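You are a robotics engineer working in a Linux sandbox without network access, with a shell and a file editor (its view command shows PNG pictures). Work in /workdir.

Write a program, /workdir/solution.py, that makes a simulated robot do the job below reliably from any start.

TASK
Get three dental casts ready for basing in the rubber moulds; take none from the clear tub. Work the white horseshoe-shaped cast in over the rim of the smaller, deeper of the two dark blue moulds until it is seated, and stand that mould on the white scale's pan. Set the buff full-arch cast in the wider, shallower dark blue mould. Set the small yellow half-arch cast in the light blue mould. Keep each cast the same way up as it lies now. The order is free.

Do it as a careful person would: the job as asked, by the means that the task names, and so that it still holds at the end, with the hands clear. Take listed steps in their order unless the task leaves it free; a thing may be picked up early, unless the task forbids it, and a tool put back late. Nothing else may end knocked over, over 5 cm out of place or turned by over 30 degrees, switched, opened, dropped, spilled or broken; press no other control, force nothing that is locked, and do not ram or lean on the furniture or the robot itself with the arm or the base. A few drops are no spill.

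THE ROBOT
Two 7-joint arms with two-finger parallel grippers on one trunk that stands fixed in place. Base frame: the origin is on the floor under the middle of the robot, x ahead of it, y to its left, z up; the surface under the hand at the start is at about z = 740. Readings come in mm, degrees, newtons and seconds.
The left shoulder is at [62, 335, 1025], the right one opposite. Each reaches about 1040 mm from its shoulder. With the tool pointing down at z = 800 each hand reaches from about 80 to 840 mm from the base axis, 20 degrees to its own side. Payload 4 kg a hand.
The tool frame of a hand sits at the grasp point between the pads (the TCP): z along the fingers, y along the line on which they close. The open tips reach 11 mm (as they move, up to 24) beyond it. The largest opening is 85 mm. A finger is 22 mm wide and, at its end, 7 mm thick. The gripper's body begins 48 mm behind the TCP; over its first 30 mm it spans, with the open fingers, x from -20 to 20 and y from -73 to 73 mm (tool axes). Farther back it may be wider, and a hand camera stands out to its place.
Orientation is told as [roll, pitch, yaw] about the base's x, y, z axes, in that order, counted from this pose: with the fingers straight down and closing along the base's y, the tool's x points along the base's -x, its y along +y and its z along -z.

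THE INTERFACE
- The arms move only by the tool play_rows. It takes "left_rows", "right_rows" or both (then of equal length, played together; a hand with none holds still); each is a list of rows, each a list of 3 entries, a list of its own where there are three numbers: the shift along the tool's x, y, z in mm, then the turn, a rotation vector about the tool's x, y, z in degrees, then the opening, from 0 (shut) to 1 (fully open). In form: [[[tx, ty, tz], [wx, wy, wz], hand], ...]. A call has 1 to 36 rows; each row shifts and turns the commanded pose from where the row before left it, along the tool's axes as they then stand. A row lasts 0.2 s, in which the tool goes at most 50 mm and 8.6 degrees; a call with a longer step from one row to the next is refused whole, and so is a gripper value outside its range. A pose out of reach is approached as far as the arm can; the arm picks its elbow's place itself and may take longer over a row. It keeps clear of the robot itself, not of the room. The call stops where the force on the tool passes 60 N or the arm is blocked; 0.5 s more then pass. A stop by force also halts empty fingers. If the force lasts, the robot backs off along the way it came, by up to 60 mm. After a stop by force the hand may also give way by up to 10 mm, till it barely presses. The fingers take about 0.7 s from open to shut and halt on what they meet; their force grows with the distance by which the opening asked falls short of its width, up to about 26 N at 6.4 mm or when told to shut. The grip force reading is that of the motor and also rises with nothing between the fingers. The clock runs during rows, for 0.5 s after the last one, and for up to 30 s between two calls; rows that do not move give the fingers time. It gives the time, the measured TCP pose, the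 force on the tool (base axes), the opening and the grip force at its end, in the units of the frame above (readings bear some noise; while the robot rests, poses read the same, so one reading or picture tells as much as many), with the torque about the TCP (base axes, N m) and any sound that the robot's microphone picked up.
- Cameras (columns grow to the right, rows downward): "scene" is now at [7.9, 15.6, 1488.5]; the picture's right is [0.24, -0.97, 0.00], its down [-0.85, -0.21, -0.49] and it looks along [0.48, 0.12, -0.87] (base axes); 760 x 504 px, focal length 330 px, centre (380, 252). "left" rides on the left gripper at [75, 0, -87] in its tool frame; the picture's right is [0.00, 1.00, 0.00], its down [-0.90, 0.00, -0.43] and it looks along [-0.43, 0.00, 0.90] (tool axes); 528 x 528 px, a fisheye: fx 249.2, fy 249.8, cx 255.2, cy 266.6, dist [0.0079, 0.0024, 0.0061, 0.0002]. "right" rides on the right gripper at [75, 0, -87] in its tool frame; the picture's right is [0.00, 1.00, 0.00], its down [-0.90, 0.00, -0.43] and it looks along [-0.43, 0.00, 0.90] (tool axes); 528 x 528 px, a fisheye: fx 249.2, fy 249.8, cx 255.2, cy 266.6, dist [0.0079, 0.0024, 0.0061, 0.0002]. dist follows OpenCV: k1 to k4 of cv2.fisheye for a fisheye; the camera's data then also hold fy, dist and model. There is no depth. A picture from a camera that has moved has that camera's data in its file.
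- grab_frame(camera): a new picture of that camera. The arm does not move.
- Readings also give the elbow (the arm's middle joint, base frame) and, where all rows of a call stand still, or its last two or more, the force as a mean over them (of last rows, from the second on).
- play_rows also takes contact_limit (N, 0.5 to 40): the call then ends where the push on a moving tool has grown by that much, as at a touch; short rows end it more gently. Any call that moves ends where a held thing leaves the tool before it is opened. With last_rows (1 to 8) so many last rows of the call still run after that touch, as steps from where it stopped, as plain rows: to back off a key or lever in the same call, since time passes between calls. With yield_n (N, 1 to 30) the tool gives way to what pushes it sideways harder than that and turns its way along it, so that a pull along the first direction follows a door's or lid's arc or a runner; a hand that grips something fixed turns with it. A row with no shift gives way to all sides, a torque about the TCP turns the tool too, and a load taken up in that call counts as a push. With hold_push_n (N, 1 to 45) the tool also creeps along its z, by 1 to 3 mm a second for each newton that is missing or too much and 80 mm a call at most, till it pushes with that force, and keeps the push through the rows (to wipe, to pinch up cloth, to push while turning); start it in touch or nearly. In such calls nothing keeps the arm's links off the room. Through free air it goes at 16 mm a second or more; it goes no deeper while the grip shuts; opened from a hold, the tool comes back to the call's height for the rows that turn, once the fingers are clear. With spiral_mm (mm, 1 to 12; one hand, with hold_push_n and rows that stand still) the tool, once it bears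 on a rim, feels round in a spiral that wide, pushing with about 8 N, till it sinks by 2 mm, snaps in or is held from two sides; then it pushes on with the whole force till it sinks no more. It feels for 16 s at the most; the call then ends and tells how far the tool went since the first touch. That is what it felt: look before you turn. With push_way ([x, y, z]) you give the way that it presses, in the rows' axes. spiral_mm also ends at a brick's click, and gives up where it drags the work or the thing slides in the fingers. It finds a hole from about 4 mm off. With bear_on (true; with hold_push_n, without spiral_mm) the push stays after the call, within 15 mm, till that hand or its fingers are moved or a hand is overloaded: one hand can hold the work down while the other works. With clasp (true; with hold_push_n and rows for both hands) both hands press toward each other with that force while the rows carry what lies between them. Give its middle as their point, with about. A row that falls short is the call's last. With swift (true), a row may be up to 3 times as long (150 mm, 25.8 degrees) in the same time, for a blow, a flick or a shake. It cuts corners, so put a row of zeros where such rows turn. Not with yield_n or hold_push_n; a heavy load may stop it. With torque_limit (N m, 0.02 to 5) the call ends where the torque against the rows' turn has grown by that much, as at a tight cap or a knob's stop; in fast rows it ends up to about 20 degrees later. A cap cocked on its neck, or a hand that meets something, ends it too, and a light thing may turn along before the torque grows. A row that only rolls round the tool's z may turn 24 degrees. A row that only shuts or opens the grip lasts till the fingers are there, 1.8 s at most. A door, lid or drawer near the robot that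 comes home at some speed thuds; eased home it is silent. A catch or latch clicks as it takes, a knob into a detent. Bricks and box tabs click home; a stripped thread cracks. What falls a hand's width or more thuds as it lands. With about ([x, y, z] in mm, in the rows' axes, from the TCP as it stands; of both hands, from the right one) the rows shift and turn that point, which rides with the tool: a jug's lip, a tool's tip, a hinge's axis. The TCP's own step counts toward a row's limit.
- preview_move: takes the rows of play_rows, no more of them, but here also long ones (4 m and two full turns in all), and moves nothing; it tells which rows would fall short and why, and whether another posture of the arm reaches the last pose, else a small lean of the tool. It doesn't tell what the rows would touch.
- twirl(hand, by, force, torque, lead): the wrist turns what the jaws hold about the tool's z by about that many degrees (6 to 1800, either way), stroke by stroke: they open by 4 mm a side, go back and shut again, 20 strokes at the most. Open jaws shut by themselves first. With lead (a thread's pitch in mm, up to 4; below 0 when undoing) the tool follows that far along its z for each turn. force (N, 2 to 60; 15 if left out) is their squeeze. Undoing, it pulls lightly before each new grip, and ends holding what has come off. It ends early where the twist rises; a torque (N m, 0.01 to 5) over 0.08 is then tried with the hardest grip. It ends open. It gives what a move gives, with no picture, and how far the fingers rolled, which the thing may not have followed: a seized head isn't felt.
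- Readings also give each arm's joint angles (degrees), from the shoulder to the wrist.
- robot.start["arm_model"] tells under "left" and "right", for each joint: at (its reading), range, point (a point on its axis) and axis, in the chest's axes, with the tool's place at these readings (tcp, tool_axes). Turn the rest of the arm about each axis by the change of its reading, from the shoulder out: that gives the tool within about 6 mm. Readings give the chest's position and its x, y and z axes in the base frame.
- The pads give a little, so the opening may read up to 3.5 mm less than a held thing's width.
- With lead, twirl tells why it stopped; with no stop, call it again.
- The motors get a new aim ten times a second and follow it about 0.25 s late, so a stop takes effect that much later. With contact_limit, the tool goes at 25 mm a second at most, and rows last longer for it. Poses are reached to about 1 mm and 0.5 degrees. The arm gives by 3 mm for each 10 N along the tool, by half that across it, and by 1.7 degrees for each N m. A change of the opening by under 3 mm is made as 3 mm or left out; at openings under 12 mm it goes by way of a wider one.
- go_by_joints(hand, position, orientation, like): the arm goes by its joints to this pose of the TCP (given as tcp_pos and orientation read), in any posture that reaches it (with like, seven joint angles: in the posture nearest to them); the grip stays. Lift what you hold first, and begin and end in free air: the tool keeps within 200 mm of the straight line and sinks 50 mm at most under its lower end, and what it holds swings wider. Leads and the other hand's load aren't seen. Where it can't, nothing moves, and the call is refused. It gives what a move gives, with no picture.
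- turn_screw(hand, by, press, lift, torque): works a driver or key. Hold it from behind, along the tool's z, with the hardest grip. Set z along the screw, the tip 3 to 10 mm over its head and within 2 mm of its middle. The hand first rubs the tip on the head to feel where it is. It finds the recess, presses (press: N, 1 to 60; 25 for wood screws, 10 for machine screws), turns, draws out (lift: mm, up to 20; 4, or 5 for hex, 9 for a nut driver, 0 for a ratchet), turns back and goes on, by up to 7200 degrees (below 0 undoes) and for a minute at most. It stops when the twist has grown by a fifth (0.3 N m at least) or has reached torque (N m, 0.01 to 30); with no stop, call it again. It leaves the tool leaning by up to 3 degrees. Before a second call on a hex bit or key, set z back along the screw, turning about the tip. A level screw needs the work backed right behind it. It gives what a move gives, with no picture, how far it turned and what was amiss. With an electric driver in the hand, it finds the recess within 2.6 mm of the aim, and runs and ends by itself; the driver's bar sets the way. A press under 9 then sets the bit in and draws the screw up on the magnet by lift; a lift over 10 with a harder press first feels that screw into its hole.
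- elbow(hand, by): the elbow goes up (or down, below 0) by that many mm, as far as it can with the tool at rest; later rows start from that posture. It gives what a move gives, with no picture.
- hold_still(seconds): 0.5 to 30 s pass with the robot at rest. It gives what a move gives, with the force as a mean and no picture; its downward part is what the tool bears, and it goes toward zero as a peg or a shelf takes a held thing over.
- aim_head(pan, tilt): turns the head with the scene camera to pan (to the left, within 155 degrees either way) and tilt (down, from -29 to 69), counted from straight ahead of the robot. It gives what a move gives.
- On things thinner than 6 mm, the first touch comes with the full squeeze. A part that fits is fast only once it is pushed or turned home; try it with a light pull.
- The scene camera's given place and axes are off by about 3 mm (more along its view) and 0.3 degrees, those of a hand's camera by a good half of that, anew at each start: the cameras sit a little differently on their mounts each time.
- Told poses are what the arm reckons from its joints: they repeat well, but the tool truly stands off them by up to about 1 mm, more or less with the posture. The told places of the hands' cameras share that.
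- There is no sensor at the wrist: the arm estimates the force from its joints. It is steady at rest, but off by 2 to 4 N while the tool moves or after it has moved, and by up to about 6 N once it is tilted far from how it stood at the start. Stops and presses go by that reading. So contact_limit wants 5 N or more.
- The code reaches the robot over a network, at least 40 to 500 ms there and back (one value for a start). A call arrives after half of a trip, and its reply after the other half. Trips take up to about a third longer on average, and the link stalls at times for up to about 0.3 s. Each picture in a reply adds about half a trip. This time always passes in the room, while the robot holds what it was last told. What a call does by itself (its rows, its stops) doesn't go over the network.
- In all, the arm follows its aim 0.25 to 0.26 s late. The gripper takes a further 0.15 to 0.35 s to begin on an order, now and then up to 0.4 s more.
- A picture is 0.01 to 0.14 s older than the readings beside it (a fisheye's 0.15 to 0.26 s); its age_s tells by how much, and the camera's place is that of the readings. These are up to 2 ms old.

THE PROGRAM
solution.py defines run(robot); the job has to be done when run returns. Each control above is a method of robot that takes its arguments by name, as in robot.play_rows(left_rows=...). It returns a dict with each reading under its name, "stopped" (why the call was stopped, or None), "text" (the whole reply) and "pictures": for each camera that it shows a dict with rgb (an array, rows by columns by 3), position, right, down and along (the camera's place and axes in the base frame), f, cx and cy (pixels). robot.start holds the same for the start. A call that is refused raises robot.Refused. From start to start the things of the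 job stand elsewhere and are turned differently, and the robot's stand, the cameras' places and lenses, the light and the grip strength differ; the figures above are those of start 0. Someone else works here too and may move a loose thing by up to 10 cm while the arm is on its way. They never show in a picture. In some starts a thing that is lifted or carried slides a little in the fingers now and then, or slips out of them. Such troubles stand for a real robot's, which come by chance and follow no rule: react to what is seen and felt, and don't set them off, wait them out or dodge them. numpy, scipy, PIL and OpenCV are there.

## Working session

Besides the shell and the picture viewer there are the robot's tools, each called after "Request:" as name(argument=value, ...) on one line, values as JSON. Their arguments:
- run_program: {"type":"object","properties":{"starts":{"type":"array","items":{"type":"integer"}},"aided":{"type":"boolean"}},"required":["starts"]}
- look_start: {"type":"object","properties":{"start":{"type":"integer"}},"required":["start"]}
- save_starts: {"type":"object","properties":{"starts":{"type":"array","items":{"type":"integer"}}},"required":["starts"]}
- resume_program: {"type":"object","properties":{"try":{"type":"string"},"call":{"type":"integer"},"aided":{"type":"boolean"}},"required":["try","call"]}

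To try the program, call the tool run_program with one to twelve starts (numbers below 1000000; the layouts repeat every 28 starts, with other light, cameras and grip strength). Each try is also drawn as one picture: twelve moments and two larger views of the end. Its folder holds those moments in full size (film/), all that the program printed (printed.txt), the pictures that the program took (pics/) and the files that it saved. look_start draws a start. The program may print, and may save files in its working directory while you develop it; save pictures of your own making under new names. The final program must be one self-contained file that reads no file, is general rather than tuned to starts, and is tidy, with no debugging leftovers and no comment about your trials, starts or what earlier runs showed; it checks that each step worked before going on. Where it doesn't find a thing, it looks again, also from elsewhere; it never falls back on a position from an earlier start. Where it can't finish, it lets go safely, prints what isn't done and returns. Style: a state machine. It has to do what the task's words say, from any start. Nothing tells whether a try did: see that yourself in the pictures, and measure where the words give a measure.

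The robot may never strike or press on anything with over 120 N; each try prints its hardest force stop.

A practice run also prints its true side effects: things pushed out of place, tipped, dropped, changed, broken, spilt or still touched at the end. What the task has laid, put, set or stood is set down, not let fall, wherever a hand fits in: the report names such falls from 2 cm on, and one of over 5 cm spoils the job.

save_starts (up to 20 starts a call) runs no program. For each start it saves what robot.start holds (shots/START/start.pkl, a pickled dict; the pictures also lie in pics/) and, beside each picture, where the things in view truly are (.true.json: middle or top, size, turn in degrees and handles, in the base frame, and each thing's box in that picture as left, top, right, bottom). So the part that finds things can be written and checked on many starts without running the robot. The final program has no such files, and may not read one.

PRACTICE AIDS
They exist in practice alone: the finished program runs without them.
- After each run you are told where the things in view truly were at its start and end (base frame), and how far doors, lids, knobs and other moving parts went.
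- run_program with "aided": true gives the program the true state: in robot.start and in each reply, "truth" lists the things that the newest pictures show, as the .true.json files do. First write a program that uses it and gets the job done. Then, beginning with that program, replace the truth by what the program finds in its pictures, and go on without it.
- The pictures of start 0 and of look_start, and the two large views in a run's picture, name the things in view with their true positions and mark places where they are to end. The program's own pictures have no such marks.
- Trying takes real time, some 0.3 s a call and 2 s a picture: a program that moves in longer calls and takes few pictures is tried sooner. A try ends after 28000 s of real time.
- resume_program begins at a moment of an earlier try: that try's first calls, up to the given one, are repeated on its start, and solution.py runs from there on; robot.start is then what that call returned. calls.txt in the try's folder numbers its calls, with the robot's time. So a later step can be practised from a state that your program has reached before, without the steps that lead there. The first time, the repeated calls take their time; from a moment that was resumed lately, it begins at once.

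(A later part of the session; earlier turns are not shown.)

```bash
cd /workdir && cat src/e_arm.py src/f_plan.py
```

```text
# ---------------------------------------------------------------- moving

class Setback(Exception):
    """A step did not work out."""


REAR_BOXES = [((-38, 38), (-45, 45), (-150, -80)),    # the gripper's base
              ((38, 96), (-14, 14), (-114, -82)),     # the hand camera
              ((-45, 78), (-47, 47), (-190, -150)),   # the wrist's vision module
              ((-50, 50), (-50, 50), (-360, -190))]   # the wrist


@functools.lru_cache(None)
def hand_points(opening):
    return np.vstack([box_points(box, 11) for box in hand_boxes(opening)] + [box_points(box, 30) for box in REAR_BOXES])


def hand_at(pose, opening):
    """Points that fill the hand at this pose."""
    return pose[:3] + hand_points(round(opening)) @ tool_axes(*pose[3:]).T


def excess(value, limit, unit_size):
    return (max(value - limit, 0.0) / unit_size) ** 2


class Arm:
    UPPER, FORE, HAND = 420.8, 314.4, 310.0
    LEVEL = np.diag([-1.0, 1.0, -1.0])
    FULL = 85.0

    def __init__(self, robot, side):
        self.robot, self.side = robot, side
        self.sign = 1 if side == 'left' else -1
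        self.shoulder = np.array([60.0, 330.0 * self.sign, 1025.0])
        self.rest = np.array([340.0, 470.0 * self.sign, 1000.0, 26.5 * self.sign, 0.0])
        self.opening = self.FULL
        self.lost = False       # whether the load has left the fingers since they last moved
        self.read(robot.start)

    def read(self, reply):
        self.tcp = np.array(reply[self.side + '_tcp_pos'], float)
        self.axes = Rotation.from_euler('xyz', reply[self.side + '_orientation'], degrees=True).as_matrix() @ self.LEVEL
        self.width = float(reply[self.side + '_grip_width'])
        self.joints = reply[self.side + '_joint angles']
        self.pose = np.array([*self.tcp, bearing(self.axes[:, 1]) + 90, np.degrees(np.arcsin(self.axes[2, 0]))])

    def strain(self, pose):
        """What this pose costs the arm with its elbow up: infinite out of reach, at a joint limit or a singularity."""
        axes = tool_axes(*pose[3:])
        wrist = pose[:3] - self.HAND * axes[:, 2] - self.shoulder
        span = np.linalg.norm(wrist)
        if not 250 < span < 727:
            return np.inf
        lift = np.arcsin(wrist[2] / span) + np.arccos((self.UPPER ** 2 + span ** 2 - self.FORE ** 2)
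                                                      / (2 * self.UPPER * span))
        out = wrist[:2] / np.hypot(*wrist[:2])
        forearm = (wrist - self.UPPER * np.array([*(np.cos(lift) * out), np.sin(lift)])) / self.FORE
        fx, fy, fz = forearm @ axes
        bend = np.degrees(np.arccos(np.clip(fz, -1, 1)))
        spin = abs(np.degrees(np.arctan2(fy, fx)))
        twist = np.degrees(np.arccos(np.clip([-out[1], out[0], 0] @ axes @ [fy, -fx, 0] / np.hypot(fx, fy), -1, 1)))
        if not 12 < bend < 112 or spin > 166 or twist > 105:
            return np.inf
        across = -self.sign * pose[1]
        return (excess(span, 695, 14) + excess(-bend, -32, 7) + excess(spin, 115, 22) + excess(twist, 55, 20)
                + excess(across, 240, 30))

    def facing(self, pose):
        """The pose with its heading counted so that the wrist never turns through its stop."""
        azimuth = bearing(pose[:2] - self.shoulder[:2])
        return np.array([*pose[:3], azimuth + wrap(pose[3] - azimuth), pose[4]])

    def between(self, poses, mm, degrees):
        """Evenly spaced poses along straight legs, without the first."""
        steps = []
        for a, b in zip(poses, poses[1:]):
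            a, b = self.facing(a), self.facing(b)
            count = int(max(np.linalg.norm(b[:3] - a[:3]) / mm, np.linalg.norm(b[3:] - a[3:]) / degrees)) + 1
            steps += list(np.linspace(a, b, count + 1)[1:])
        return steps

    def play(self, rows, **limits):
        for first in range(0, len(rows), 36):
            reply = self.robot.play_rows(**{self.side + '_rows': rows[first:first + 36]}, **limits)
            self.read(reply)
            if reply['stopped']:
                self.lost |= 'left the tool' in reply['stopped'] and self.opening == 0
                return reply['stopped']
        return None

    def still(self, count):
        return [[[0.0] * 3, [0.0] * 3, self.opening / self.FULL] for _ in range(count)]

    def rows(self, poses, step):
        rows, tcp, axes = [], self.tcp, self.axes
        for pose in self.between([self.pose, *poses], step, 7.5):
            turned = tool_axes(*pose[3:])
            rotation = Rotation.from_matrix(axes.T @ turned).as_rotvec(degrees=True)
            rows.append([((pose[:3] - tcp) @ axes).tolist(), rotation.tolist(), self.opening / self.FULL])
            tcp, axes = pose[:3], turned
        return rows

    def go(self, *poses, step=40.0):
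        """Moves through the poses in free air and comes to rest at the last."""
        stopped = self.play(self.rows(poses, step) + self.still(1))
        if stopped and self.opening > 0 and 'left the tool' in stopped:
            stopped = self.play(self.rows(poses[-1:], step) + self.still(1))
        if stopped:
            raise Setback(f'the {self.side} arm was stopped: {stopped}')
        if np.linalg.norm(self.tcp - poses[-1][:3]) > 12 or abs(wrap(self.pose[3] - poses[-1][3])) > 6:
            raise Setback(f'the {self.side} arm fell short of its goal')

    def feel(self, pose, force):
        """Moves slowly toward the pose till something pushes back. Gives how far above it the hand ended."""
        self.play(self.rows([pose], 4.0), contact_limit=force)
        return self.tcp[2] - pose[2]

    def set_opening(self, opening):
        self.opening, self.lost = min(opening, self.FULL), False
        self.play(self.still(2))

    def contorted(self):
        return self.joints[1] < 0 or self.joints[5] < 5 or abs(self.joints[2]) > 100 or abs(self.joints[4]) > 120

    def home(self):
        """Goes to the rest pose by the joints, which also restores the elbow-up posture."""
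        orientation = Rotation.from_matrix(tool_axes(*self.rest[3:]) @ self.LEVEL).as_euler('xyz', degrees=True)
        self.read(self.robot.go_by_joints(hand=self.side, position=self.rest[:3].tolist(),
                                          orientation=orientation.tolist(), like=[-self.rest[3], 15, 0, 100, 0, 65, 0]))

    def photo(self):
        return Photo(self.robot.grab_frame(camera=self.side)['pictures'][self.side], self)


# ---------------------------------------------------------------- planning

HOVER = 45.0
PAD = 22.0
TILTS = (0, 10, 18, 25, 30, 35, 40)
LONGEST_FALL = 17.0
REGRIP_COST, EASY_COST, HOPELESS_COST = 6.0, 15.0, 150.0


class Grip:
    """How a thing sits in a hand: its pose in a level frame at the TCP that faces along the hand's heading."""

    def __init__(self, arm, thing, hold, flip, tilt):
        self.arm, self.thing, self.hold, self.tilt, self.width = arm, thing, hold, tilt, hold.width
        cos, sin = unit(abs(tilt))
        reach = tip_reach(hold.width)
        self.tip_depth = reach * cos + PAD / 2 * sin
        low = max(hold.low - 4 * sin, 2.0)
        rise = hold.touch - low
        behind = rise * sin / cos
        ahead = min(rise * cos / max(sin, 1e-6), PAD / cos - behind)
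        contact = np.copysign(1, tilt) * (reach * sin - PAD / 2 * cos + (ahead - behind) / 2)
        yaw = -(hold.direction + 90 + flip)
        self.local = np.array([*([contact, 0] - turn(hold[:2], yaw)), -low - self.tip_depth, yaw])

    def hand_for(self, pose):
        heading = pose[3] - self.local[3]
        return np.array([*(pose[:2] - turn(self.local[:2], heading)), pose[2] - self.local[2], heading, self.tilt])

    def thing_at(self, hand):
        return compose(hand, self.local)

    def lowest(self, target):
        """How far above its seat the thing is when the finger tips have come down to the target's rim."""
        rim = target.rim - target.floor + 1 if target in MOULDS else -8.0
        return rim + self.local[2] + self.tip_depth

    def fall(self, target):
        return max(self.lowest(target), 0.0)

    def points(self, hand):
        return np.vstack([hand_at(hand, self.hold.width), self.thing.placed(self.thing_at(hand))])


# A move: a grip that sets its thing on a seat, or one that swings it over and lets go at a pose of the hand.
Move = namedtuple('Move', 'cost grip target seat release', defaults=(None,))


def seats_of(task, target_pose):
    return [(compose(target_pose, [x, y, task.target.floor, yaw]), cost) for x, y, yaw, cost in task.seats]


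def standing_cost(arm, hand, opening, terrain, bound):
    """The cost of working at this pose and of hovering over it; infinite once it passes the bound."""
    cost = max(arm.strain(hand), arm.strain(raised(hand, HOVER)))
    if cost < bound:
        cost += max(terrain.clash(hand_at(pose, opening)) for pose in (hand, raised(hand, HOVER)))
    return cost if cost < bound else np.inf


def best_seat(grip, target, seats, terrain, bound):
    best = Move(bound, None, target, None)
    for seat, cost in seats:
        hand = raised(grip.hand_for(seat), grip.fall(target))
        cost += standing_cost(grip.arm, hand, grip.hold.width + 10, terrain, best.cost - cost)
        if cost < best.cost:
            best = Move(cost, grip, target, seat)
    return best


class Planner:
    """Chooses the arm, the hold and the seat for each move."""

    def __init__(self, room, arms):
        self.room, self.arms = room, arms
        self.misses = Counter()     # how often each hold and each tilt has failed
        self.favourite = None       # the arm that already stands at the thing
        self.spots = {}             # where on the bench there is room to set each thing down

    def grips(self, thing):
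        for tilt, hold, arm, flip in itertools.product(TILTS, self.room.lying[thing].holds, self.arms, (0, 180)):
            if tilt <= hold.steepest:
                lean = (tilt / 20) ** 2 + 0.5 * (tilt > 0) + excess(tilt, 33, 3)
                doubt = 2 * (self.misses[hold] + self.misses[thing, arm, tilt])
                yield hold.cost + lean + doubt + 0.5 * (arm.sign < 0), Grip(arm, thing, hold, flip, tilt)

    def distrust(self, grip):
        self.misses.update([grip.hold, (grip.thing, grip.arm, grip.tilt)])

    def detour(self, arm, hand):
        """The cost of leaving the pose in which a hand already stands at the thing."""
        if self.favourite is None:
            return 0.0
        return 2.0 * (arm is not self.favourite) + min(abs(wrap(hand[3] - self.favourite.pose[3])) / 20, 1.5)

    def best_move(self, thing, start, target, seats, terrains, bound):
        """The cheapest way for one hand to take the thing at `start` and set it on one of the seats."""
        best = Move(bound, None, target, None)
        for cost, grip in self.grips(thing):
            hand = grip.hand_for(start)
            cost += (grip.fall(target) / 10) ** 2 + self.detour(grip.arm, hand)
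            if cost >= best.cost or grip.fall(target) > LONGEST_FALL:
                continue
            cost += standing_cost(grip.arm, hand, grip.hold.opening, terrains[0], best.cost - cost)
            if cost < best.cost:
                move = best_seat(grip, target, seats, terrains[1], best.cost - cost)
                if move.grip:
                    best = move._replace(cost=cost + move.cost)
        return best

    def righting(self, thing, start, terrain, bound):
        """The cheapest way to take an overturned cast by its ends and roll it back as far as the wrist can."""
        roll, hold = self.room.lying[thing].roll, self.room.lying[thing].holds[0]
        best = Move(bound, None, None, None)
        for arm, flip, tilt in itertools.product(self.arms, (0, 180), (-35, -25, 0, 18, 30)):
            grip = Grip(arm, thing, hold, flip, tilt)
            hand = grip.hand_for(start)
            swung = np.clip(tilt + np.sign(roll * unit(hand[3] - start[3])[0]) * (abs(roll) - 25), -35, 65)
            left = abs(roll) - abs(swung - tilt)
            if left > min(70, abs(roll) - 50):
                continue
            cost = max(left - 55, 0) / 4 + abs(tilt) / 30 + 2 * self.misses[thing, arm, tilt] + self.detour(arm, hand)
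            cost += standing_cost(arm, hand, hold.opening, terrain, best.cost - cost)
            for spot, heading in itertools.product(self.spots[thing], range(-180, 180, 30)):
                release = np.array([*spot, BENCH + 22, heading, swung])
                total = cost + gap(spot, start) / 200
                if total < best.cost:
                    total += standing_cost(arm, release, hold.opening, terrain, best.cost - total)
                    best = Move(total, grip, None, None, release) if total < best.cost else best
        return best

    def plan(self, task, favourite=None):
        """The next move toward the task: straight to the target, or first by way of a clear place on the bench."""
        room, thing, target = self.room, task.thing, task.target
        self.favourite = favourite
        self.spots = {shape: room.free_spots(shape, self.arms, 4) for shape in (thing, target) if shape.holds}
        props = room.props(thing)
        terrains = room.terrain(thing, *props), room.terrain(thing, target)

        def last_move(poses, bound):
            if room.lying[thing].roll:
                return self.righting(thing, poses[thing], terrains[0], bound)
            return self.best_move(thing, poses[thing], target, seats_of(task, poses[target]), terrains, bound)

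        best = Move(HOPELESS_COST, None, None, None) if props else last_move(room.poses, HOPELESS_COST)
        for moved in (thing,) if props else self.spots:
            if best.cost < REGRIP_COST + 3:
                break
            around = room.terrain(moved, *props), room.terrain(moved)
            for spot, yaw in itertools.product(self.spots[moved], range(-180, 180, 30)):
                stop = np.array([*spot, BENCH, yaw])
                first = self.best_move(moved, room.poses[moved], None, [(stop, REGRIP_COST)], around, best.cost)
                if first.grip:
                    second = last_move({**room.poses, moved: stop}, best.cost - first.cost)
                    if second.grip:
                        best = first._replace(cost=first.cost + second.cost)
        return best if best.grip else None


def route(arm, goal, terrain, grip=None):
    """Waypoints to the goal, clear of the clutter; a load goes over the bare bench where it can."""
    start, goal = arm.facing(arm.pose), arm.facing(goal)
    aside = turn(unit(bearing(goal - start)), 90)
    base = min(start[2], goal[2])
    ways = []
    for lift, detour in itertools.product((0, 20, 45, 70, 105), (0, 70, -70, 140, -140)):
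        first, last = raised(start, max(base + lift - start[2], 0)), raised(goal, max(base + lift - goal[2], 0))
        via = (first + last) / 2 + [*(detour * aside), 0, 0, 0]
        if grip:
            ways.append((lift / 12 + abs(detour) / 70, [first, via, last, goal]))
        else:
            cost = abs(lift - min(70, 0.4 * gap(start, goal))) / 30 + abs(detour) / 50
            ways += [(cost, [first, via, last, goal]), (cost + 0.5, [first, via * [1, 1, 1, 1, 0], last, goal])]
    best, best_cost = None, np.inf
    for cost, way in sorted(ways, key=lambda way: way[0]):
        if cost >= best_cost:
            break
        poses = arm.between([start, *way], 18, 12)
        cost += max(arm.strain(pose) for pose in poses)
        if grip:
            cost += 0.4 * sum(terrain.covers(grip.thing.hull(grip.thing_at(pose))) for pose in poses)
        if cost < best_cost:
            cost += max(terrain.clash(grip.points(pose) if grip else hand_at(pose, arm.opening)) for pose in poses)
        if cost < best_cost:
            best, best_cost = way, cost
    if best is None:
        raise Setback(f'the {arm.side} arm has no way to its goal')
    return best
```

```bash
cd /workdir && cat src/g_job.py; cat dev/sab.py dev/hook.py dev/mk.sh; ls runs | tail -8; ls dev
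```

```text
# ---------------------------------------------------------------- the state machine

VIEWPOINTS = {'left': [(470, 270, 950, 0, 0), (680, 330, 930, 0, 20), (730, 90, 930, -20, 25)],
              'right': [(430, -80, 950, 30, 0), (680, -110, 930, 20, 20)]}
VIEW_SHIFTS = [(0, 0, 0, 0, 0), (-45, -50, 0, -25, 0), (-20, 45, -15, 20, 0)]


class Job:
    """Each state is a method that does one step, checks it, and returns the next state."""

    MOST_TRIES, MOST_SETBACKS, MOST_SURVEYS = 12, 20, 26

    def __init__(self, robot):
        self.robot = robot
        self.arms = [Arm(robot, 'left'), Arm(robot, 'right')]
        self.room = Room()
        self.planner = Planner(self.room, self.arms)
        self.count = Counter()
        self.checked = set()    # things seen in their seats from close by
        self.changed = False    # whether anything was handled since the last survey
        self.task = self.move = self.arm = self.grip = self.taken_at = None

    def run(self):
        state = self.start
        while state:
            try:
                state = state()
            except (Setback, self.robot.Refused) as trouble:
                print('Setback:', trouble)
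                self.count['setbacks'] += 1
                state = self.recover if self.count['setbacks'] <= self.MOST_SETBACKS + 3 else self.report

    # -- helpers

    def done(self, task):
        return task.thing in self.checked and self.room.in_place(task)

    def travel(self, goal):
        held = (self.grip.thing,) if self.grip else ()
        self.arm.go(*route(self.arm, goal, self.room.terrain(*held), self.grip), step=30 if held else 42)

    def use(self, arm):
        """Makes this the working arm; the other one rests out of its way."""
        if self.arm not in (None, arm):
            self.travel(self.arm.rest)
            if self.arm.contorted():
                self.arm.home()
        self.arm = arm

    def check_load(self):
        if self.arm.lost or self.arm.width < 0.5 * self.grip.width:
            raise Setback(f'the {self.grip.thing.name} is not in the hand')

    def measure_load(self, photo):
        """Follows the load if it has slid in the fingers. Gives the photo without it."""
        self.check_load()
        grip, expected = self.grip, self.grip.thing_at(self.arm.pose)
        pose, score = locate(self.room.lying[grip.thing], photo, expected, 14, 30, free_height=True)
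        slide = relative(expected, pose)
        if score > 1.5 * grip.thing.least_score and (np.linalg.norm(slide[:3]) > 2.5 or abs(slide[3]) > 4):
            grip.local = relative(self.arm.pose, pose)
        elif score < grip.thing.least_score and abs(self.arm.width - grip.width) > 4:
            raise Setback(f'the {grip.thing.name} does not sit well in the hand')
        return photo.without(grip.thing.placed(grip.thing_at(self.arm.pose)))

    # -- states

    def start(self):
        for arm in reversed(self.arms):
            arm.home()
        return self.survey

    def survey(self):
        """Photographs the bench with all three cameras, each time from a little elsewhere."""
        self.use(None)
        shift = np.array(VIEW_SHIFTS[self.count['surveys'] % len(VIEW_SHIFTS)], float)
        self.count['surveys'] += 1
        self.robot.aim_head(pan=8.0, tilt=52.0)
        photos = [Photo(self.robot.grab_frame(camera='scene')['pictures']['scene']), self.arms[0].photo()]
        for arm in self.arms:
            self.arm = arm
            for viewpoint in VIEWPOINTS[arm.side]:
                arm.go(viewpoint + shift)
                photos.append(arm.photo())
            arm.go(arm.rest)
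        self.arm = None
        self.room.study(photos)
        self.changed = False
        return self.choose

    def choose(self):
        """Picks the next open task and plans a move for it. A cramped one waits: the others may make room."""
        waiting = [task for task in TASKS if not self.done(task) and self.count[task.thing] < self.MOST_TRIES]
        options = []
        for task in waiting:
            if not {task.thing, task.target} <= set(self.room.poses):
                continue
            if task.thing is DEEP and any(other.target is DEEP for other in waiting):
                continue
            if self.room.in_place(task):
                self.task = task
                self.count[task.thing] += 1
                return self.verify
            move = self.planner.plan(task)
            if move:
                options.append((move, task))
                if move.cost < EASY_COST:
                    break
        if options:
            self.move, self.task = min(options, key=lambda option: option[0].cost)
            self.count[self.task.thing] += 1
            return self.approach
        if waiting and not self.changed:
            self.count['searches'] += 1
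        look_again = self.changed or (waiting and self.count['searches'] <= 4)
        return self.survey if look_again and self.count['surveys'] < self.MOST_SURVEYS else self.finish

    def approach(self):
        """Hovers over the thing and measures it, till the hand stands where the plan wants it."""
        for _ in range(6):
            grip = self.move.grip
            self.use(grip.arm)
            self.arm.set_opening(grip.hold.opening)
            expected, lying = self.room.poses[grip.thing], self.room.lying[grip.thing]
            self.travel(raised(grip.hand_for(expected), HOVER))
            if not self.room.spot(grip.thing, self.arm.photo()):
                self.room.ruled_out.append((grip.thing, expected))
                raise Setback(f'the {grip.thing.name} is not where it was seen')
            offset = relative(expected, self.room.poses[grip.thing])
            if np.hypot(*offset[:2]) < 8 and abs(offset[3]) < 8 and self.room.lying[grip.thing] is lying:
                return self.grasp
            if self.room.in_place(self.task):
                return self.verify
            self.move = self.planner.plan(self.task, self.arm)
            if not self.move:
                break
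        raise Setback('found no steady way to the next grip')

    def grasp(self):
        """Closes on the thing, notes how it sits in the fingers, and lifts it."""
        grip, arm, room = self.move.grip, self.arm, self.room
        thing, hold, lying = grip.thing, grip.hold, room.lying[grip.thing]
        hand, askew = grip.hand_for(room.poses[thing]), bool(room.props(thing))
        hollow = thing is DEEP and not room.riders(DEEP)
        self.changed = True
        arm.go(raised(hand, HOVER), raised(hand, lying.height - hold.low + (22 if askew else 6)), step=15)
        down = arm.feel(hand, 9) < 3.5
        if down or askew:
            arm.set_opening(hold.width - 10 if hollow else 0)
        if arm.opening == hold.opening or arm.width < (8 if askew else hold.width - 12):
            arm.set_opening(hold.opening)
            arm.go(raised(hand, HOVER), step=15)
            self.planner.distrust(grip)
            return self.refind
        self.grip, self.taken_at, grip.width = grip, arm.pose, arm.width
        self.checked.discard(thing)
        pose, score = locate(lying, arm.photo(), room.poses[thing], 10, 20)
        grip.local = relative(arm.pose, pose if score > 1.5 * thing.least_score else room.poses[thing])
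        arm.go(raised(hand, HOVER), step=12)
        self.check_load()
        return self.carry if self.move.release is None else self.turn_over

    def turn_over(self):
        """Swings an overturned cast about its length, so that it settles on its base when it is let go."""
        thing, release = self.grip.thing, self.move.release
        self.travel(raised(release, HOVER))
        self.arm.go(raised(release, 14), step=12)
        self.arm.feel(raised(release, -14), 7)
        self.check_load()
        self.let_go(np.array([*release[:2], BENCH, release[3]]))
        self.stand_over(thing)
        return self.refind

    def refind(self):
        """Finds the thing again under the hand, before the next move is planned."""
        thing = self.move.grip.thing
        if not self.room.spot(thing, self.arm.photo()):
            raise Setback(f'the {thing.name} is not where the hand left it')
        return self.choose

    def carry(self):
        """Brings the load next to its target, measures both in one photo, and lines them up."""
        grip, arm, target = self.grip, self.arm, self.move.target
        for _ in range(5):
            over = raised(grip.hand_for(self.move.seat), BENCH + HOVER - self.move.seat[2])
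            if target is None:
                self.travel(over)
                self.measure_load(arm.photo())
                return self.lower
            expected = self.room.poses[target]
            if target is SCALE:
                self.travel(over)
                self.room.spot(target, self.measure_load(arm.photo()))
            elif not any(self.sight(target, raised(over, lift)) for lift in (0, 60)):
                raise Setback(f'the {target.name} is not where it was seen')
            seats = [(seat, cost + abs(wrap(seat[3] - self.move.seat[3])) / 10)
                     for seat, cost in seats_of(self.task, self.room.poses[target])]
            self.move = best_seat(grip, target, seats, self.room.terrain(grip.thing, target), 80.0)
            if not self.move.grip:
                break
            if gap(expected, self.room.poses[target]) < 20:
                return self.lower
        raise Setback(f'this grip cannot set the {grip.thing.name} in place')

    def sight(self, mould, over):
        """Measures the mould from a pose in which the camera sees it past the load."""
        grip, terrain, options = self.grip, self.room.terrain(self.grip.thing), []
        for back, swerve, lift in itertools.product((95, 65, 30, 0), (0, 35, -35), (0, 25, 50)):
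            pose = raised(over, lift)
            pose[:2] = self.room.poses[mould][:2] - back * unit(over[3] + swerve)
            cost = (95 - back) / 30 + abs(swerve) / 35 + lift / 8 + self.arm.strain(pose) / 2
            cost += terrain.clash(grip.points(pose)) + 2 * terrain.covers(grip.thing.hull(grip.thing_at(pose)))
            options.append((cost, pose))
        self.travel(min(options, key=lambda option: option[0])[1])
        return self.room.spot(mould, self.measure_load(self.arm.photo()))

    def lower(self):
        """Sets the load down by touch and lets go."""
        grip, arm, target, seat = self.grip, self.arm, self.move.target, self.move.seat
        clear = 12.0 + (target.height - target.floor if target else 0)
        if target in MOULDS:
            self.travel(raised(grip.hand_for(seat), max(clear, 32)))
            expected = self.room.poses[target]
            pose, score = locate(target, self.measure_load(arm.photo()), expected, 12, 15)
            if score < 0.8 * target.least_score or gap(pose, expected) > 5:
                return self.again(f'the {target.name} does not stay in place')
        hand, lowest = grip.hand_for(seat), grip.lowest(target)
        arm.go(raised(hand, max(clear, 24)), raised(hand, clear - 4), step=10)
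        short = arm.feel(raised(hand, lowest), 7) + min(lowest, 0)
        self.check_load()
        if short > 8 and target:
            arm.go(raised(hand, clear + 8), step=12)
            return self.again(f'the {grip.thing.name} meets something before its seat')
        self.let_go(seat)
        return self.verify if target else self.refind

    def again(self, why):
        self.count['aims', self.grip] += 1
        if self.count['aims', self.grip] > 3:
            raise Setback(why)
        return self.carry

    def let_go(self, pose):
        grip, self.grip = self.grip, None
        self.arm.set_opening(max(self.arm.width, grip.hold.width) + 8)
        self.room.shift(grip.thing, pose)
        self.arm.go(raised(self.arm.pose, HOVER), step=10)

    def verify(self):
        """Looks from close by whether the thing sits in its seat."""
        task, room = self.task, self.room
        if self.arm is None or gap(self.arm.pose, room.poses[task.thing]) > 60:
            self.stand_over(task.thing)
        photo = self.arm.photo()
        room.spot(task.target, photo)
        inside = task.thing is WHITE and room.spot_inside(task, [photo])
        if not inside and not room.spot(task.thing, photo):
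            raise Setback(f'the {task.thing.name} is not seen where it was set')
        if not room.in_place(task):
            return self.choose
        if task.thing is WHITE:
            return self.press
        self.checked.add(task.thing)
        return self.choose

    def stand_over(self, thing):
        pose, terrain = self.room.poses[thing], self.room.terrain()
        options = []
        for arm, heading, tilt in itertools.product(self.arms, range(-90, 91, 30), TILTS):
            hand = np.array([*pose[:2], pose[2] + 80, heading, tilt])
            options.append((tilt / 20 + arm.strain(hand) + terrain.clash(hand_at(hand, arm.opening)), arm, hand))
        _, arm, hand = min(options, key=lambda option: option[0])
        self.use(arm)
        self.travel(hand)

    def press(self):
        """Presses the white cast home with the finger tips, on both rows of molars and on the front teeth."""
        room, seated = self.room, True
        terrain = room.terrain(DEEP)
        self.changed = True
        for hold in PRESSES:
            seat = seats_of(self.task, room.poses[DEEP])[0][0]
            grips = [Grip(arm, WHITE, hold, flip, tilt) for arm in self.arms for flip in (0, 180) for tilt in TILTS]
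            grip = min(grips, key=lambda grip: grip.tilt / 10 + 5 * (grip.arm is not self.arm)
                       + abs(wrap(grip.hand_for(seat)[3] - self.arm.pose[3])) / 180
                       + standing_cost(grip.arm, grip.hand_for(seat), hold.opening, terrain, np.inf))
            hand = grip.hand_for(seat)
            self.use(grip.arm)
            self.arm.set_opening(hold.opening)
            self.travel(raised(hand, 22))
            for force in (10, 25):
                proud = self.arm.feel(raised(hand, -8), force) - 8
                if proud < 2.5:
                    break
            seated = seated and -5 < proud < 2.5
            self.arm.go(raised(hand, 22), step=10)
        self.arm.go(raised(hand, HOVER), step=15)
        if not seated:
            self.count[WHITE] += 2
            raise Setback('the white cast is not seated')
        self.checked.add(WHITE)
        return self.choose

    def recover(self):
        """Sets down whatever is held, lifts the hand clear, and starts over from a new look at the bench."""
        arm, grip = self.arm, self.grip
        self.changed = True
        if self.move and self.move.grip:
            self.planner.distrust(self.move.grip)
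        self.move = None
        if grip and arm.width > 0.5 * grip.width and not arm.lost:
            if self.taken_at is not None:
                spot, self.taken_at = self.taken_at, None
                self.travel(raised(spot, HOVER))
            arm.feel(raised(arm.pose, BENCH - 12 - grip.thing_at(arm.pose)[2]), 7)
            self.let_go(grip.thing_at(arm.pose))
        elif arm:
            self.grip = None
            arm.play(arm.rows([raised(arm.pose, max(BENCH + 90 - arm.tcp[2], 0))], 15))
        if arm and (arm.contorted() or arm.strain(arm.pose) == np.inf or self.room.clutter is None):
            safe = raised(arm.pose, max(950 - arm.tcp[2], 0))
            safe[0] = min(safe[0], 620)
            arm.play(arm.rows([raised(arm.pose, 40), safe], 30))
            arm.home()
            self.arm = None
        return self.survey if self.count['setbacks'] <= self.MOST_SETBACKS else self.finish

    def finish(self):
        self.use(None)
        return self.report

    def report(self):
        undone = [task for task in TASKS if not self.done(task)]
        for task in undone:
            print(f'Not done: the {task.thing.name} is not set in place on the {task.target.name}.')
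        if not undone:
            print('Done: the three casts are in their moulds, and the deep mould stands on the scale.')


def run(robot):
    Job(robot).run()
# usage: python3 dev/sab.py "{start:[(thing,dx,dy,dyaw,dtilt),...]}"  -> solution.py with deliberate drops
import sys,json
S=eval(sys.argv[1],{k:k for k in 'WHITE BUFF YELLOW DEEP'.split()}); K={}
for s,v in S.items():
    import pickle; d=pickle.load(open(f'shots/{s%28}/start.pkl','rb'))
    T={t['name']:t for c in ['scene','left','right'] for t in json.load(open(f'shots/{s%28}/pics/000_{c}.true.json'))['things']}
    K[tuple(T['white lower cast']['centre'][:2])]=v
open('solution.py','w').write(open('dev/main.py').read()+open('dev/hook.py').read()+'''
_K=%r; _SAB=[]; _lower=Job.lower; _run=run; _YH=list(YELLOW.holds)
def _sab(self):
    g=self.grip
    for s in _SAB:
        if globals()[s[0]] is g.thing and self.move.target:
            _SAB.remove(s); YELLOW.holds=_YH
            h=raised(g.hand_for(compose(self.move.seat,[s[1],s[2],0,s[3]])),BENCH+HOVER-self.move.seat[2]); h[4]+=s[4]
            self.arm.go(raised(self.arm.pose,5),h,step=20); self.arm.set_opening(self.arm.width+14); self.arm.lost=True; _p('  !! SABOTAGE',s)
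            raise Setback('let go on purpose')
    return _lower(self)
Job.lower=_sab
def run(robot):
    w=[t for t in robot.start['truth'] if t['name']=='white lower cast'][0]['centre']
    _SAB[:]=_K[min(_K,key=lambda k:gap(k,w))]
    if any(s[0]=='YELLOW' and s[4] for s in _SAB): YELLOW.holds=_YH[1:]
    _run(robot)
'''%K)


# ======== development hook
import pickle, time, sys
_TN={WHITE:'white lower cast',BUFF:'buff upper cast',YELLOW:'numbered yellow part cast',DEEP:'medium base former',WIDE:'large base former',LIGHT:'small base former',SCALE:'kitchen scale pan'}
_T={}; _LOG=[]; _out=open('log.txt','w'); _S={'t':0}
def _p(*a):
    print(*[np.round(x,1).tolist() if isinstance(x,np.ndarray) else round(float(x),2) if isinstance(x,(float,np.floating)) else x for x in a],file=_out,flush=True)
def _tp(sh):
    sh=[s for s in _TN if s.name==sh.name][0]; t=_T.get(_TN[sh])
    if t is None: return None
    return np.array([*(np.array(t['top'][:2])+turn([0,-104],t['yaw'])),740,t['yaw']]) if sh is SCALE else np.array([*t['centre'][:2],t['foot_top_z'][0],t['yaw']],float)
def _err(sh,p):
    t=_tp(sh)
    if t is None: return ''
    e=p-t; e[3]=wrap(e[3]); return 'err %s tilt %s'%(np.round(e,1).tolist(),_T[_TN[[s for s in _TN if s.name==sh.name][0]]].get('tilt'))
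class _R:
    def __init__(s,r): s.r=r; s.start=r.start; s.Refused=r.Refused; s.n=0
    def __getattr__(s,k):
        def f(**a):
            rep=getattr(s.r,k)(**a); s.n+=1; _S['t']=rep.get('time_s',_S['t']); _S['n']=s.n
            _S['rep']=rep
            if k=='grab_frame':
                for t in rep.get('truth',[]): _T[t['name']]=t
            if rep.get('stopped') and 'as much as was asked' not in rep['stopped']: _p('   STOP',s.n,rep['stopped'][:90])
            return rep
        return f
_locate=locate
def locate(shape,photo,guess,shift,*a,**k):
    p,s=_locate(shape,photo,guess,shift,*a,**k)
    if shift<30 and not _S.get('quiet'):
        shape.roll or _p('    see',_S['n'],shape.name,'HAND' if k.get('free_height') else '',p,s,_err(shape,p))
        _LOG.append(('fit',shape.name,photo.pic,np.packbits(photo.clear>0),np.array(guess),p,s,_tp(shape),k.get('free_height')))
    return p,s
_rec=recognise
def recognise(shape,*a):
    r=_rec(shape,*a)
    if r[0].roll or (shape is YELLOW and _T.get(_TN[YELLOW],{}).get('tilt',0)>30): _p('  !! lying',r[0].roll,r[1],r[2],_err(shape,r[1]))
    return r
_study=Room.study
def _st(self,photos):
    _S['quiet']=1; _study(self,photos); _S['quiet']=0; _LOG.append(('survey',[(p.pic,np.packbits(p.clear>0)) for p in photos],dict(_T)))
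    _p('    study',' '.join('%s:%s'%(sh.name[:4],'none' if sh not in self.poses else self.poses[sh].round().astype(int).tolist() if _tp(sh) is None else round(gap(self.poses[sh],_tp(sh)))) for sh in _TN),'tub',self.tub)
Room.study=_st
_plan=Planner.plan
def _pl(*a):
    t=time.process_time(); m=_plan(*a)
    _p('    plan',a[1].thing.name,'none' if not m else '%s: %s tilt %d dir %s cost %.1f -> %s %s cpu %.1f'%(m.grip.thing.name,m.grip.arm.side,m.grip.tilt,'%d/%d'%(m.grip.hold.direction,m.grip.hold.low),m.cost,m.target and m.target.name,(m.seat if m.release is None else m.release).round().tolist(),time.process_time()-t)); return m
Planner.plan=_pl
_route=route
def route(arm,goal,terrain,grip=None):
    w=_route(arm,goal,terrain,grip); c=max(terrain.clash(grip.points(p) if grip else hand_at(p,arm.opening)) for p in arm.between([arm.pose,*w],18,12))
    if c>7 or (grip and w[1][2]>max(goal[2],arm.pose[2])+5): _p('    route clash',c,'via',w[1],'goal',goal)
    return w
_feel=Arm.feel
def _f(self,pose,force):
    r=_feel(self,pose,force); _p('    feel',force,'left',r,'F',np.array(_S['rep'][self.side+'_ft_force']),'w',self.width,'touch' if _S['rep']['stopped'] else ''); return r
Arm.feel=_f
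_so=Arm.set_opening
def _o(self,o):
    _so(self,o)
    if o==0: _p('    shut',self.width,_S['rep'][self.side+'_gripper_force'])
Arm.set_opening=_o
def _wrap(name):
    f=getattr(Job,name)
    def g(self):
        a=self.arm
        _p(name,_S.get('n'),'t',round(_S['t']),*(('w',a.width,'j',[round(j) for j in a.joints]) if a and name in('grasp','carry','verify','recover') else ()))
        try: return f(self)
        except Exception as e: _p('  !!',repr(e)); raise
    setattr(Job,name,g)
for _n in 'survey approach turn_over grasp refind carry lower verify press recover finish'.split(): _wrap(_n)
def run(robot):
    try: Job(_R(robot)).run()
    finally:
        import gzip; pickle.dump(_LOG,gzip.open('log.pkl.gz','wb',3))
cd /workdir; cat src/[a-g]_*.py > dev/main.py
if [ "$1" = final ]; then cp dev/main.py solution.py; else cat dev/main.py dev/hook.py > solution.py; fi
python3 -m py_compile solution.py
020_start4
020_start5
020_start6
021_start0
022_start0
022_start12
022_start16
022_start7
arm0.py
base.py
cam.py
e1.py
e2.py
e3.py
e4.py
e5.py
ed.py
exp1.py
exp2.py
exp3.py
exp4.py
exp5.py
exp6.py
exp_tail.py
fit1.py
fitlib.py
fits.py
hook.py
lamp.py
lamp2.py
lamp3.py
lamp4.py
list.py
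main.py
mk.sh
mont.py
o1.py
o2.py
pics.py
roll0.pkl.gz
sab.py
sum.py
sv.py
t1.py
t10.py
t11.py
t12.py
t13.py
t14.py
t2.py
t3.py
t4.py
t5.py
t6.py
t7.py
t8.py
t9.py
v1.py
v2.py
v3.py
vt.py
wq.npy
wt.py
```

```bash
cd /workdir && sh dev/mk.sh && cat dev/sum.py dev/t12.py dev/t14.py dev/t9.py && cat runs/022_start0/log.txt | cut -c1-200 | head -90
```

```text
import sys,glob,re
# compact digest of logs
for d in sorted(sum((glob.glob('runs/'+a) for a in sys.argv[1:]),[]),key=lambda d:(d[:8],int(d.split('start')[1]))):
    print('==',d)
    for l in open(d+'/log.txt'):
        l=l.rstrip()
        m=re.search(r'\] (-?[\d.]+) err \[(.*)\] tilt (\S+)',l)
        if l.strip().startswith('see'):
            if m:
                e=[float(x) for x in m.group(2).split(',')]
                if abs(e[0])>5 or abs(e[1])>5 or abs(e[2])>6 or abs(e[3])>8 or float(m.group(1))<0.22 or m.group(3) not in ('None','0','1','2','3','4','5','6'): print(l)
            elif float(l.split()[-1])<0.22: print(l)
        elif 'plan' in l: print('  ',re.sub(r'plan \w+ \w+ | cpu.*| cast| mould','',l).strip())
        elif 'study' in l:
            v=re.findall(r':(\w+)',l)
            if any(x=='none' or int(x)>6 for x in v) or 'tub None' in l: print(l)
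        elif 'feel' in l:
            f,left=int(l.split()[1]),float(l.split()[3])
            if (f==9 and left>1.5) or (f==7 and left>7) or (f>=10 and not 6<left<10): print(l)
        elif 'route' in l:
            if float(l.split()[2])>7: print(l)
        elif any(k in l for k in ('!!','finish')): print(l[:150])
exec(open('dev/t9.py').read().split("if __name__")[0])
SH=[YELLOW]+[overturned(YELLOW,r) for r in (156,80,-110)]
def rough(photo,pose):
    pa=Patch(photo,pose,pose[2]+12,50,1.5)
    r,g,b=cv2.split(pa.blur(pa.rgb,1.0))
    inside=cv2.erode((pa.draw(YELLOW,pose)>100).astype(np.uint8)&(r>b).astype(np.uint8),cv2.getStructuringElement(2,(9,9)))
    pa.clear=pa.clear*inside; light=np.log(pa.rgb.mean(2))
    band=pa.mean(light,0.7)-pa.mean(light,2.0)
    return float(np.sqrt((band**2*pa.clear).sum()/(pa.clear.sum()+1)))
def row(tag,photo,g):
    fits=[locate(sh,photo,g,16) for sh in SH]
    return [f[1] for f in fits]+[rough(photo,fits[0][0])]
for f in glob.glob('dev/roll*.pkl.gz'):
  for pic,cl,t in pickle.load(gzip.open(f)):
    if t['tilt']>30: print(t['tilt'],np.round(row('',ph(pic,cl),[*t['centre'][:2],740,0]),3))
for run in sys.argv[1:]:
    L=[l for l in pickle.load(gzip.open(run+'/log.pkl.gz')) if l[0]=='fit' and l[1]=='yellow cast' and not l[8] and l[6]>0.3]
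    out=[]
    for l in (L[0],L[-1]):
        r=row('',ph(l[2],l[3]),l[5]); out.append('z%d up %.2f lead %.2f tex %.3f'%(l[5][2],r[0],r[0]-max(r[1:4]),r[4]))
    print(run[5:],' | '.join(out))
# t14.py name run:surveyidx ... -> top-down patches round the true place of that thing, best 2 views each
exec(open('dev/t9.py').read().split("if __name__")[0])
ims=[]
for a in sys.argv[1:]:
    run,k,n=a.split(':'); sh=globals()[n]; P,T=surveys('runs/'+run)[int(k)]; t=T[TN[sh]]; p=np.array([*t['centre'][:2],750,0.])
    for photo in best_views(sh,P,p)[:2]:
        pa=Patch(photo,p,t['centre'][2],75,1.3); im=(255*(pa.rgb/255)**0.7).astype(np.uint8)[::-1,:,::-1].copy()
        cv2.putText(im,'%s t%d z%d'%(run[9:],t['tilt'],t['centre'][2]),(3,14),0,0.5,(0,0,255),1); ims.append(im)
while len(ims)%8: ims.append(ims[0]*0)
cv2.imwrite('view/a.png',np.vstack([np.hstack(ims[i:i+8]) for i in range(0,len(ims),8)]))
import sys,pickle,gzip,glob; exec(open('dev/vt.py').read())
def ph(pic,cl):
    p=Photo(pic); p.clear=(np.unpackbits(cl)[:p.clear.size].reshape(p.clear.shape)*255).astype(np.uint8); return p
def surveys(run): return [([ph(*x) for x in l[1]],l[2]) for l in pickle.load(gzip.open(run+'/log.pkl.gz')) if l[0]=='survey']
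if __name__=='__main__':
  for run in sys.argv[1:]:
    P,T=surveys(run)[0]; r=Room(); r.study(P); c=Chart(P,BENCH+15,r.strip); out=[]
    for sh in TN:
        t=tpose(T,sh); fits=[locate(sh,P,[*s,740,0],30,density=0.75) for s in c.spots(sh) if not r.in_tub(s)]
        good=[s for p,s in fits if gap(p,t)<15]; bad=[s for p,s in fits if gap(p,t)>=15 and not r.in_tub(p) and not any(gap(p,tpose(T,o))<30 for o in TN)]
        oth=[s for p,s in fits if gap(p,t)>=15 and any(gap(p,tpose(T,o))<30 for o in TN)]
        out.append('%s %.2f/%.2f/%.2f'%(sh.name[:4],max(good,default=-1),max(oth,default=0),max(bad,default=0)))
    t=Chart.cells(tpose(T,YELLOW)); print(run[5:],' '.join(out),'ypeak %.2f'%c.grid.blur(c.yellow.astype(np.float32),14)[t[1],t[0]],flush=True)
survey 2 t 15
    study whit:2 buff:4 yell:2 deep:3 wide:3 ligh:1 scal:3 tub [616.0, 480.0]
    plan yellow cast yellow cast: left tilt 0 dir 98/2 cost 6.9 -> light blue mould [375.0, 25.0, 744.0, 168.0] cpu 0.0
approach 17 t 37
    see 20 yellow cast  [417.6, 312.2, 740.0, -45.4] 0.52 err [-0.4, 3.2, 0.0, 0.6] tilt 0
grasp 20 t 52 w 82.5 j [-10, 32, -19, 120, 19, 31, 15]
    feel 9 left 0.25 F [0.1, -0.2, 0.6] w 82.5 
    shut 64.8 25.0
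    see 24 yellow cast  [417.3, 313.5, 740.0, -45.1] 0.46 err [-1.7, 2.5, 0.0, 0.9] tilt 0
carry 25 t 60 w 64.8 j [-11, 32, -19, 120, 19, 31, 16]
    see 27 yellow cast HAND [476.3, 20.7, 784.8, 168.8] 0.48 err [3.3, -1.3, 0.8, 0.8] tilt 0
    see 27 light blue mould  [371.5, 28.2, 740.0, 98.8] 0.55 err [-0.5, -0.8, 0.0, -0.2] tilt 0
  !! SABOTAGE ('YELLOW', 70, 0, 0, 65)
recover 29 t 70 w 78.8 j [7, 85, -60, 67, 17, 100, 124]
survey 30 t 71
    study whit:2 buff:5 yell:none deep:3 wide:3 ligh:2 scal:4 tub [616.0, 488.0]
    plan buff cast buff cast: left tilt 18 dir 22/13 cost 2.6 -> wide mould [736.0, -21.0, 744.0, -165.0] cpu 0.0
approach 47 t 105
    see 50 buff cast  [622.1, 308.3, 740.0, -76.5] 0.56 err [-0.9, 2.3, 0.0, 1.5] tilt 0
grasp 50 t 122 w 74.9 j [9, 41, 1, 96, 24, 32, -64]
    feel 9 left -0.14 F [0.0, 0.2, 0.1] w 74.9 
    shut 51.1 26.1
    see 54 buff cast  [621.1, 310.4, 740.0, -78.5] 0.55 err [-0.9, 1.4, 0.0, 0.5] tilt 0
carry 55 t 129 w 51.1 j [8, 40, 0, 98, 24, 31, -64]
    see 57 buff cast HAND [647.8, 2.4, 783.6, -164.9] 0.56 err [1.8, 1.4, -0.4, 1.1] tilt 0
    see 57 wide mould  [737.2, -18.6, 740.0, 104.7] 0.56 err [2.2, 1.4, 0.0, -0.3] tilt 0
  !! SABOTAGE ('BUFF', 28, 0, 0, 0)
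recover 59 t 136 w 65.2 j [11, 64, -39, 54, 33, 54, 10]
survey 60 t 137
    study whit:1 buff:12 yell:none deep:2 wide:2 ligh:2 scal:3 tub [618.0, 474.0]
    plan buff cast buff cast: left tilt 25 dir -14/14 cost 10.2 -> None [520.0, -20.0, 740.0, 0.0] cpu 2.2
approach 76 t 164
    see 79 buff cast  [702.4, -17.2, 744.0, -175.1] 0.37 err [-8.6, 3.8, 1.0, -6.1] tilt 22
    plan buff cast buff cast: left tilt 10 dir 22/2 cost 10.6 -> None [580.0, 20.0, 740.0, -120.0] cpu 2.2
    see 82 buff cast  [703.4, -15.3, 744.0, 177.0] 0.34 err [-7.6, 5.7, 1.0, -14.0] tilt 22
grasp 82 t 188 w 73.9 j [15, 70, -40, 39, 34, 70, 25]
    feel 9 left -0.97 F [-0.6, -0.7, 2.3] w 73.9 
    shut 58.0 25.6
    see 86 buff cast  [701.9, -14.2, 744.0, 174.6] 0.32 err [-8.1, 7.8, 1.0, -17.4] tilt 23
carry 87 t 196 w 58.0 j [15, 72, -41, 36, 33, 73, 35]
    see 89 buff cast HAND [586.0, 22.9, 785.1, -111.7] 0.36 err [-3.0, -1.1, 1.1, -6.7] tilt 23
lower 89 t 200
    feel 7 left 10.63 F [1.5, 0.0, 0.9] w 58.0 touch
refind 93 t 206
    see 94 buff cast  [583.6, 22.1, 740.0, -109.1] 0.57 err [0.6, 3.1, 0.0, 1.9] tilt 0
    plan buff cast buff cast: right tilt 10 dir -14/14 cost 1.6 -> wide mould [733.0, -21.0, 744.0, -66.0] cpu 0.1
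approach 94 t 206
    see 98 buff cast  [584.9, 17.0, 740.0, -109.5] 0.59 err [1.9, -2.0, 0.0, 1.5] tilt 0
grasp 98 t 216 w 80.4 j [41, 52, 3, 69, 9, 57, -77]
    feel 9 left -0.47 F [0.5, -1.1, -0.8] w 80.0 
    shut 60.0 25.7
    see 102 buff cast  [584.6, 16.8, 740.0, -109.2] 0.6 err [2.6, -2.2, 0.0, 1.8] tilt 0
carry 103 t 224 w 60.0 j [41, 52, 4, 69, 9, 56, -77]
    see 105 buff cast HAND [669.1, 29.0, 784.3, -67.1] 0.56 err [3.1, -0.0, 0.3, 0.9] tilt 0
    see 105 wide mould  [738.2, -21.6, 740.0, 104.0] 0.73 err [3.2, -1.6, 0.0, -0.0] tilt 0
lower 105 t 226
    see 107 buff cast HAND [733.1, -21.4, 773.5, -66.6] 0.64 err [2.1, -0.4, -2.5, 1.4] tilt 0
    see 107 wide mould  [737.6, -21.9, 740.0, 104.2] 0.68 err [2.6, -1.9, 0.0, 0.2] tilt 0
    feel 7 left 0.04 F [0.5, -2.0, -1.0] w 60.0 
verify 111 t 236 w 68.8 j [22, 62, -12, 45, 15, 64, -22]
    see 112 wide mould  [738.1, -21.7, 740.0, 104.3] 0.67 err [3.1, -1.7, 0.0, 0.3] tilt 0
    see 112 buff cast  [733.6, -23.3, 744.0, -67.9] 0.42 err [2.6, -1.3, 1.0, -0.9] tilt 0
    plan white cast white cast: left tilt 0 dir 0/14 cost 2.6 -> deep mould [535.0, 157.0, 743.0, 111.0] cpu 0.0
approach 112 t 236
    see 116 white cast  [526.6, 261.7, 740.0, -88.1] 0.47 err [-1.4, 2.7, 0.0, -0.1] tilt 0
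grasp 116 t 245 w 80.8 j [-4, 41, -20, 96, 18, 46, -24]
    feel 9 left -0.1 F [0.8, 0.5, 0.3] w 80.8 
    shut 61.2 25.8
    see 120 white cast  [525.8, 264.4, 740.0, -87.1] 0.42 err [-2.2, 2.4, 0.0, -0.1] tilt 0
carry 121 t 252 w 61.2 j [-6, 41, -21, 97, 18, 46, -26]
    see 123 white cast HAND [636.9, 190.3, 786.4, 109.6] 0.27 err [0.9, -1.7, 2.4, -0.4] tilt 0
    see 123 deep mould  [535.6, 155.7, 740.0, 110.4] 0.6 err [0.6, -2.3, 0.0, -0.6] tilt 0
lower 123 t 258
    see 125 white cast HAND [531.6, 154.2, 779.9, 107.2] 0.34 err [-1.4, -3.8, 1.9, -3.8] tilt 0
    see 125 deep mould  [536.3, 155.8, 740.0, 110.5] 0.46 err [1.3, -2.2, 0.0, -0.5] tilt 0
    feel 7 left 0.3 F [1.1, 0.4, 0.2] w 61.2 
verify 129 t 267 w 69.9 j [-11, 54, -59, 92, 50, 64, 99]
    see 130 deep mould  [536.8, 155.8, 740.0, 110.7] 0.65 err [1.8, -2.2, 0.0, -0.3] tilt 0
    see 130 deep mould  [536.8, 155.8, 740.0, 111.0] 0.65 err [1.8, -2.2, 0.0, 0.0] tilt 0
    see 130 white cast  [536.0, 155.3, 743.0, 111.0] 0.5 err [4.0, -1.7, 0.0, 0.0] tilt 0
press 130 t 267
    feel 10 left 9.79 F [-0.6, 0.5, 4.2] w 42.4 touch
    feel 10 left 8.81 F [-0.1, 0.2, 1.8] w 12.0 touch
    plan deep mould deep mould: right tilt 0 dir 90/10 cost 0.5 -> scale [560.0, -202.0, 758.0, 90.0] cpu 0.0
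approach 139 t 287
    see 143 deep mould  [535.1, 153.7, 740.0, 111.5] 0.64 err [0.1, -4.3, 0.0, 0.5] tilt 0
grasp 143 t 297 w 85.1 j [44, 64, -4, 42, 4, 74, -116]
    feel 9 left 0.07 F [-0.4, -0.4, -0.6] w 85.1 
    shut 74.5 26.0
    see 147 deep mould  [534.6, 154.6, 740.0, 112.3] 0.71 err [0.6, -3.4, 0.0, 1.3] tilt 0
```

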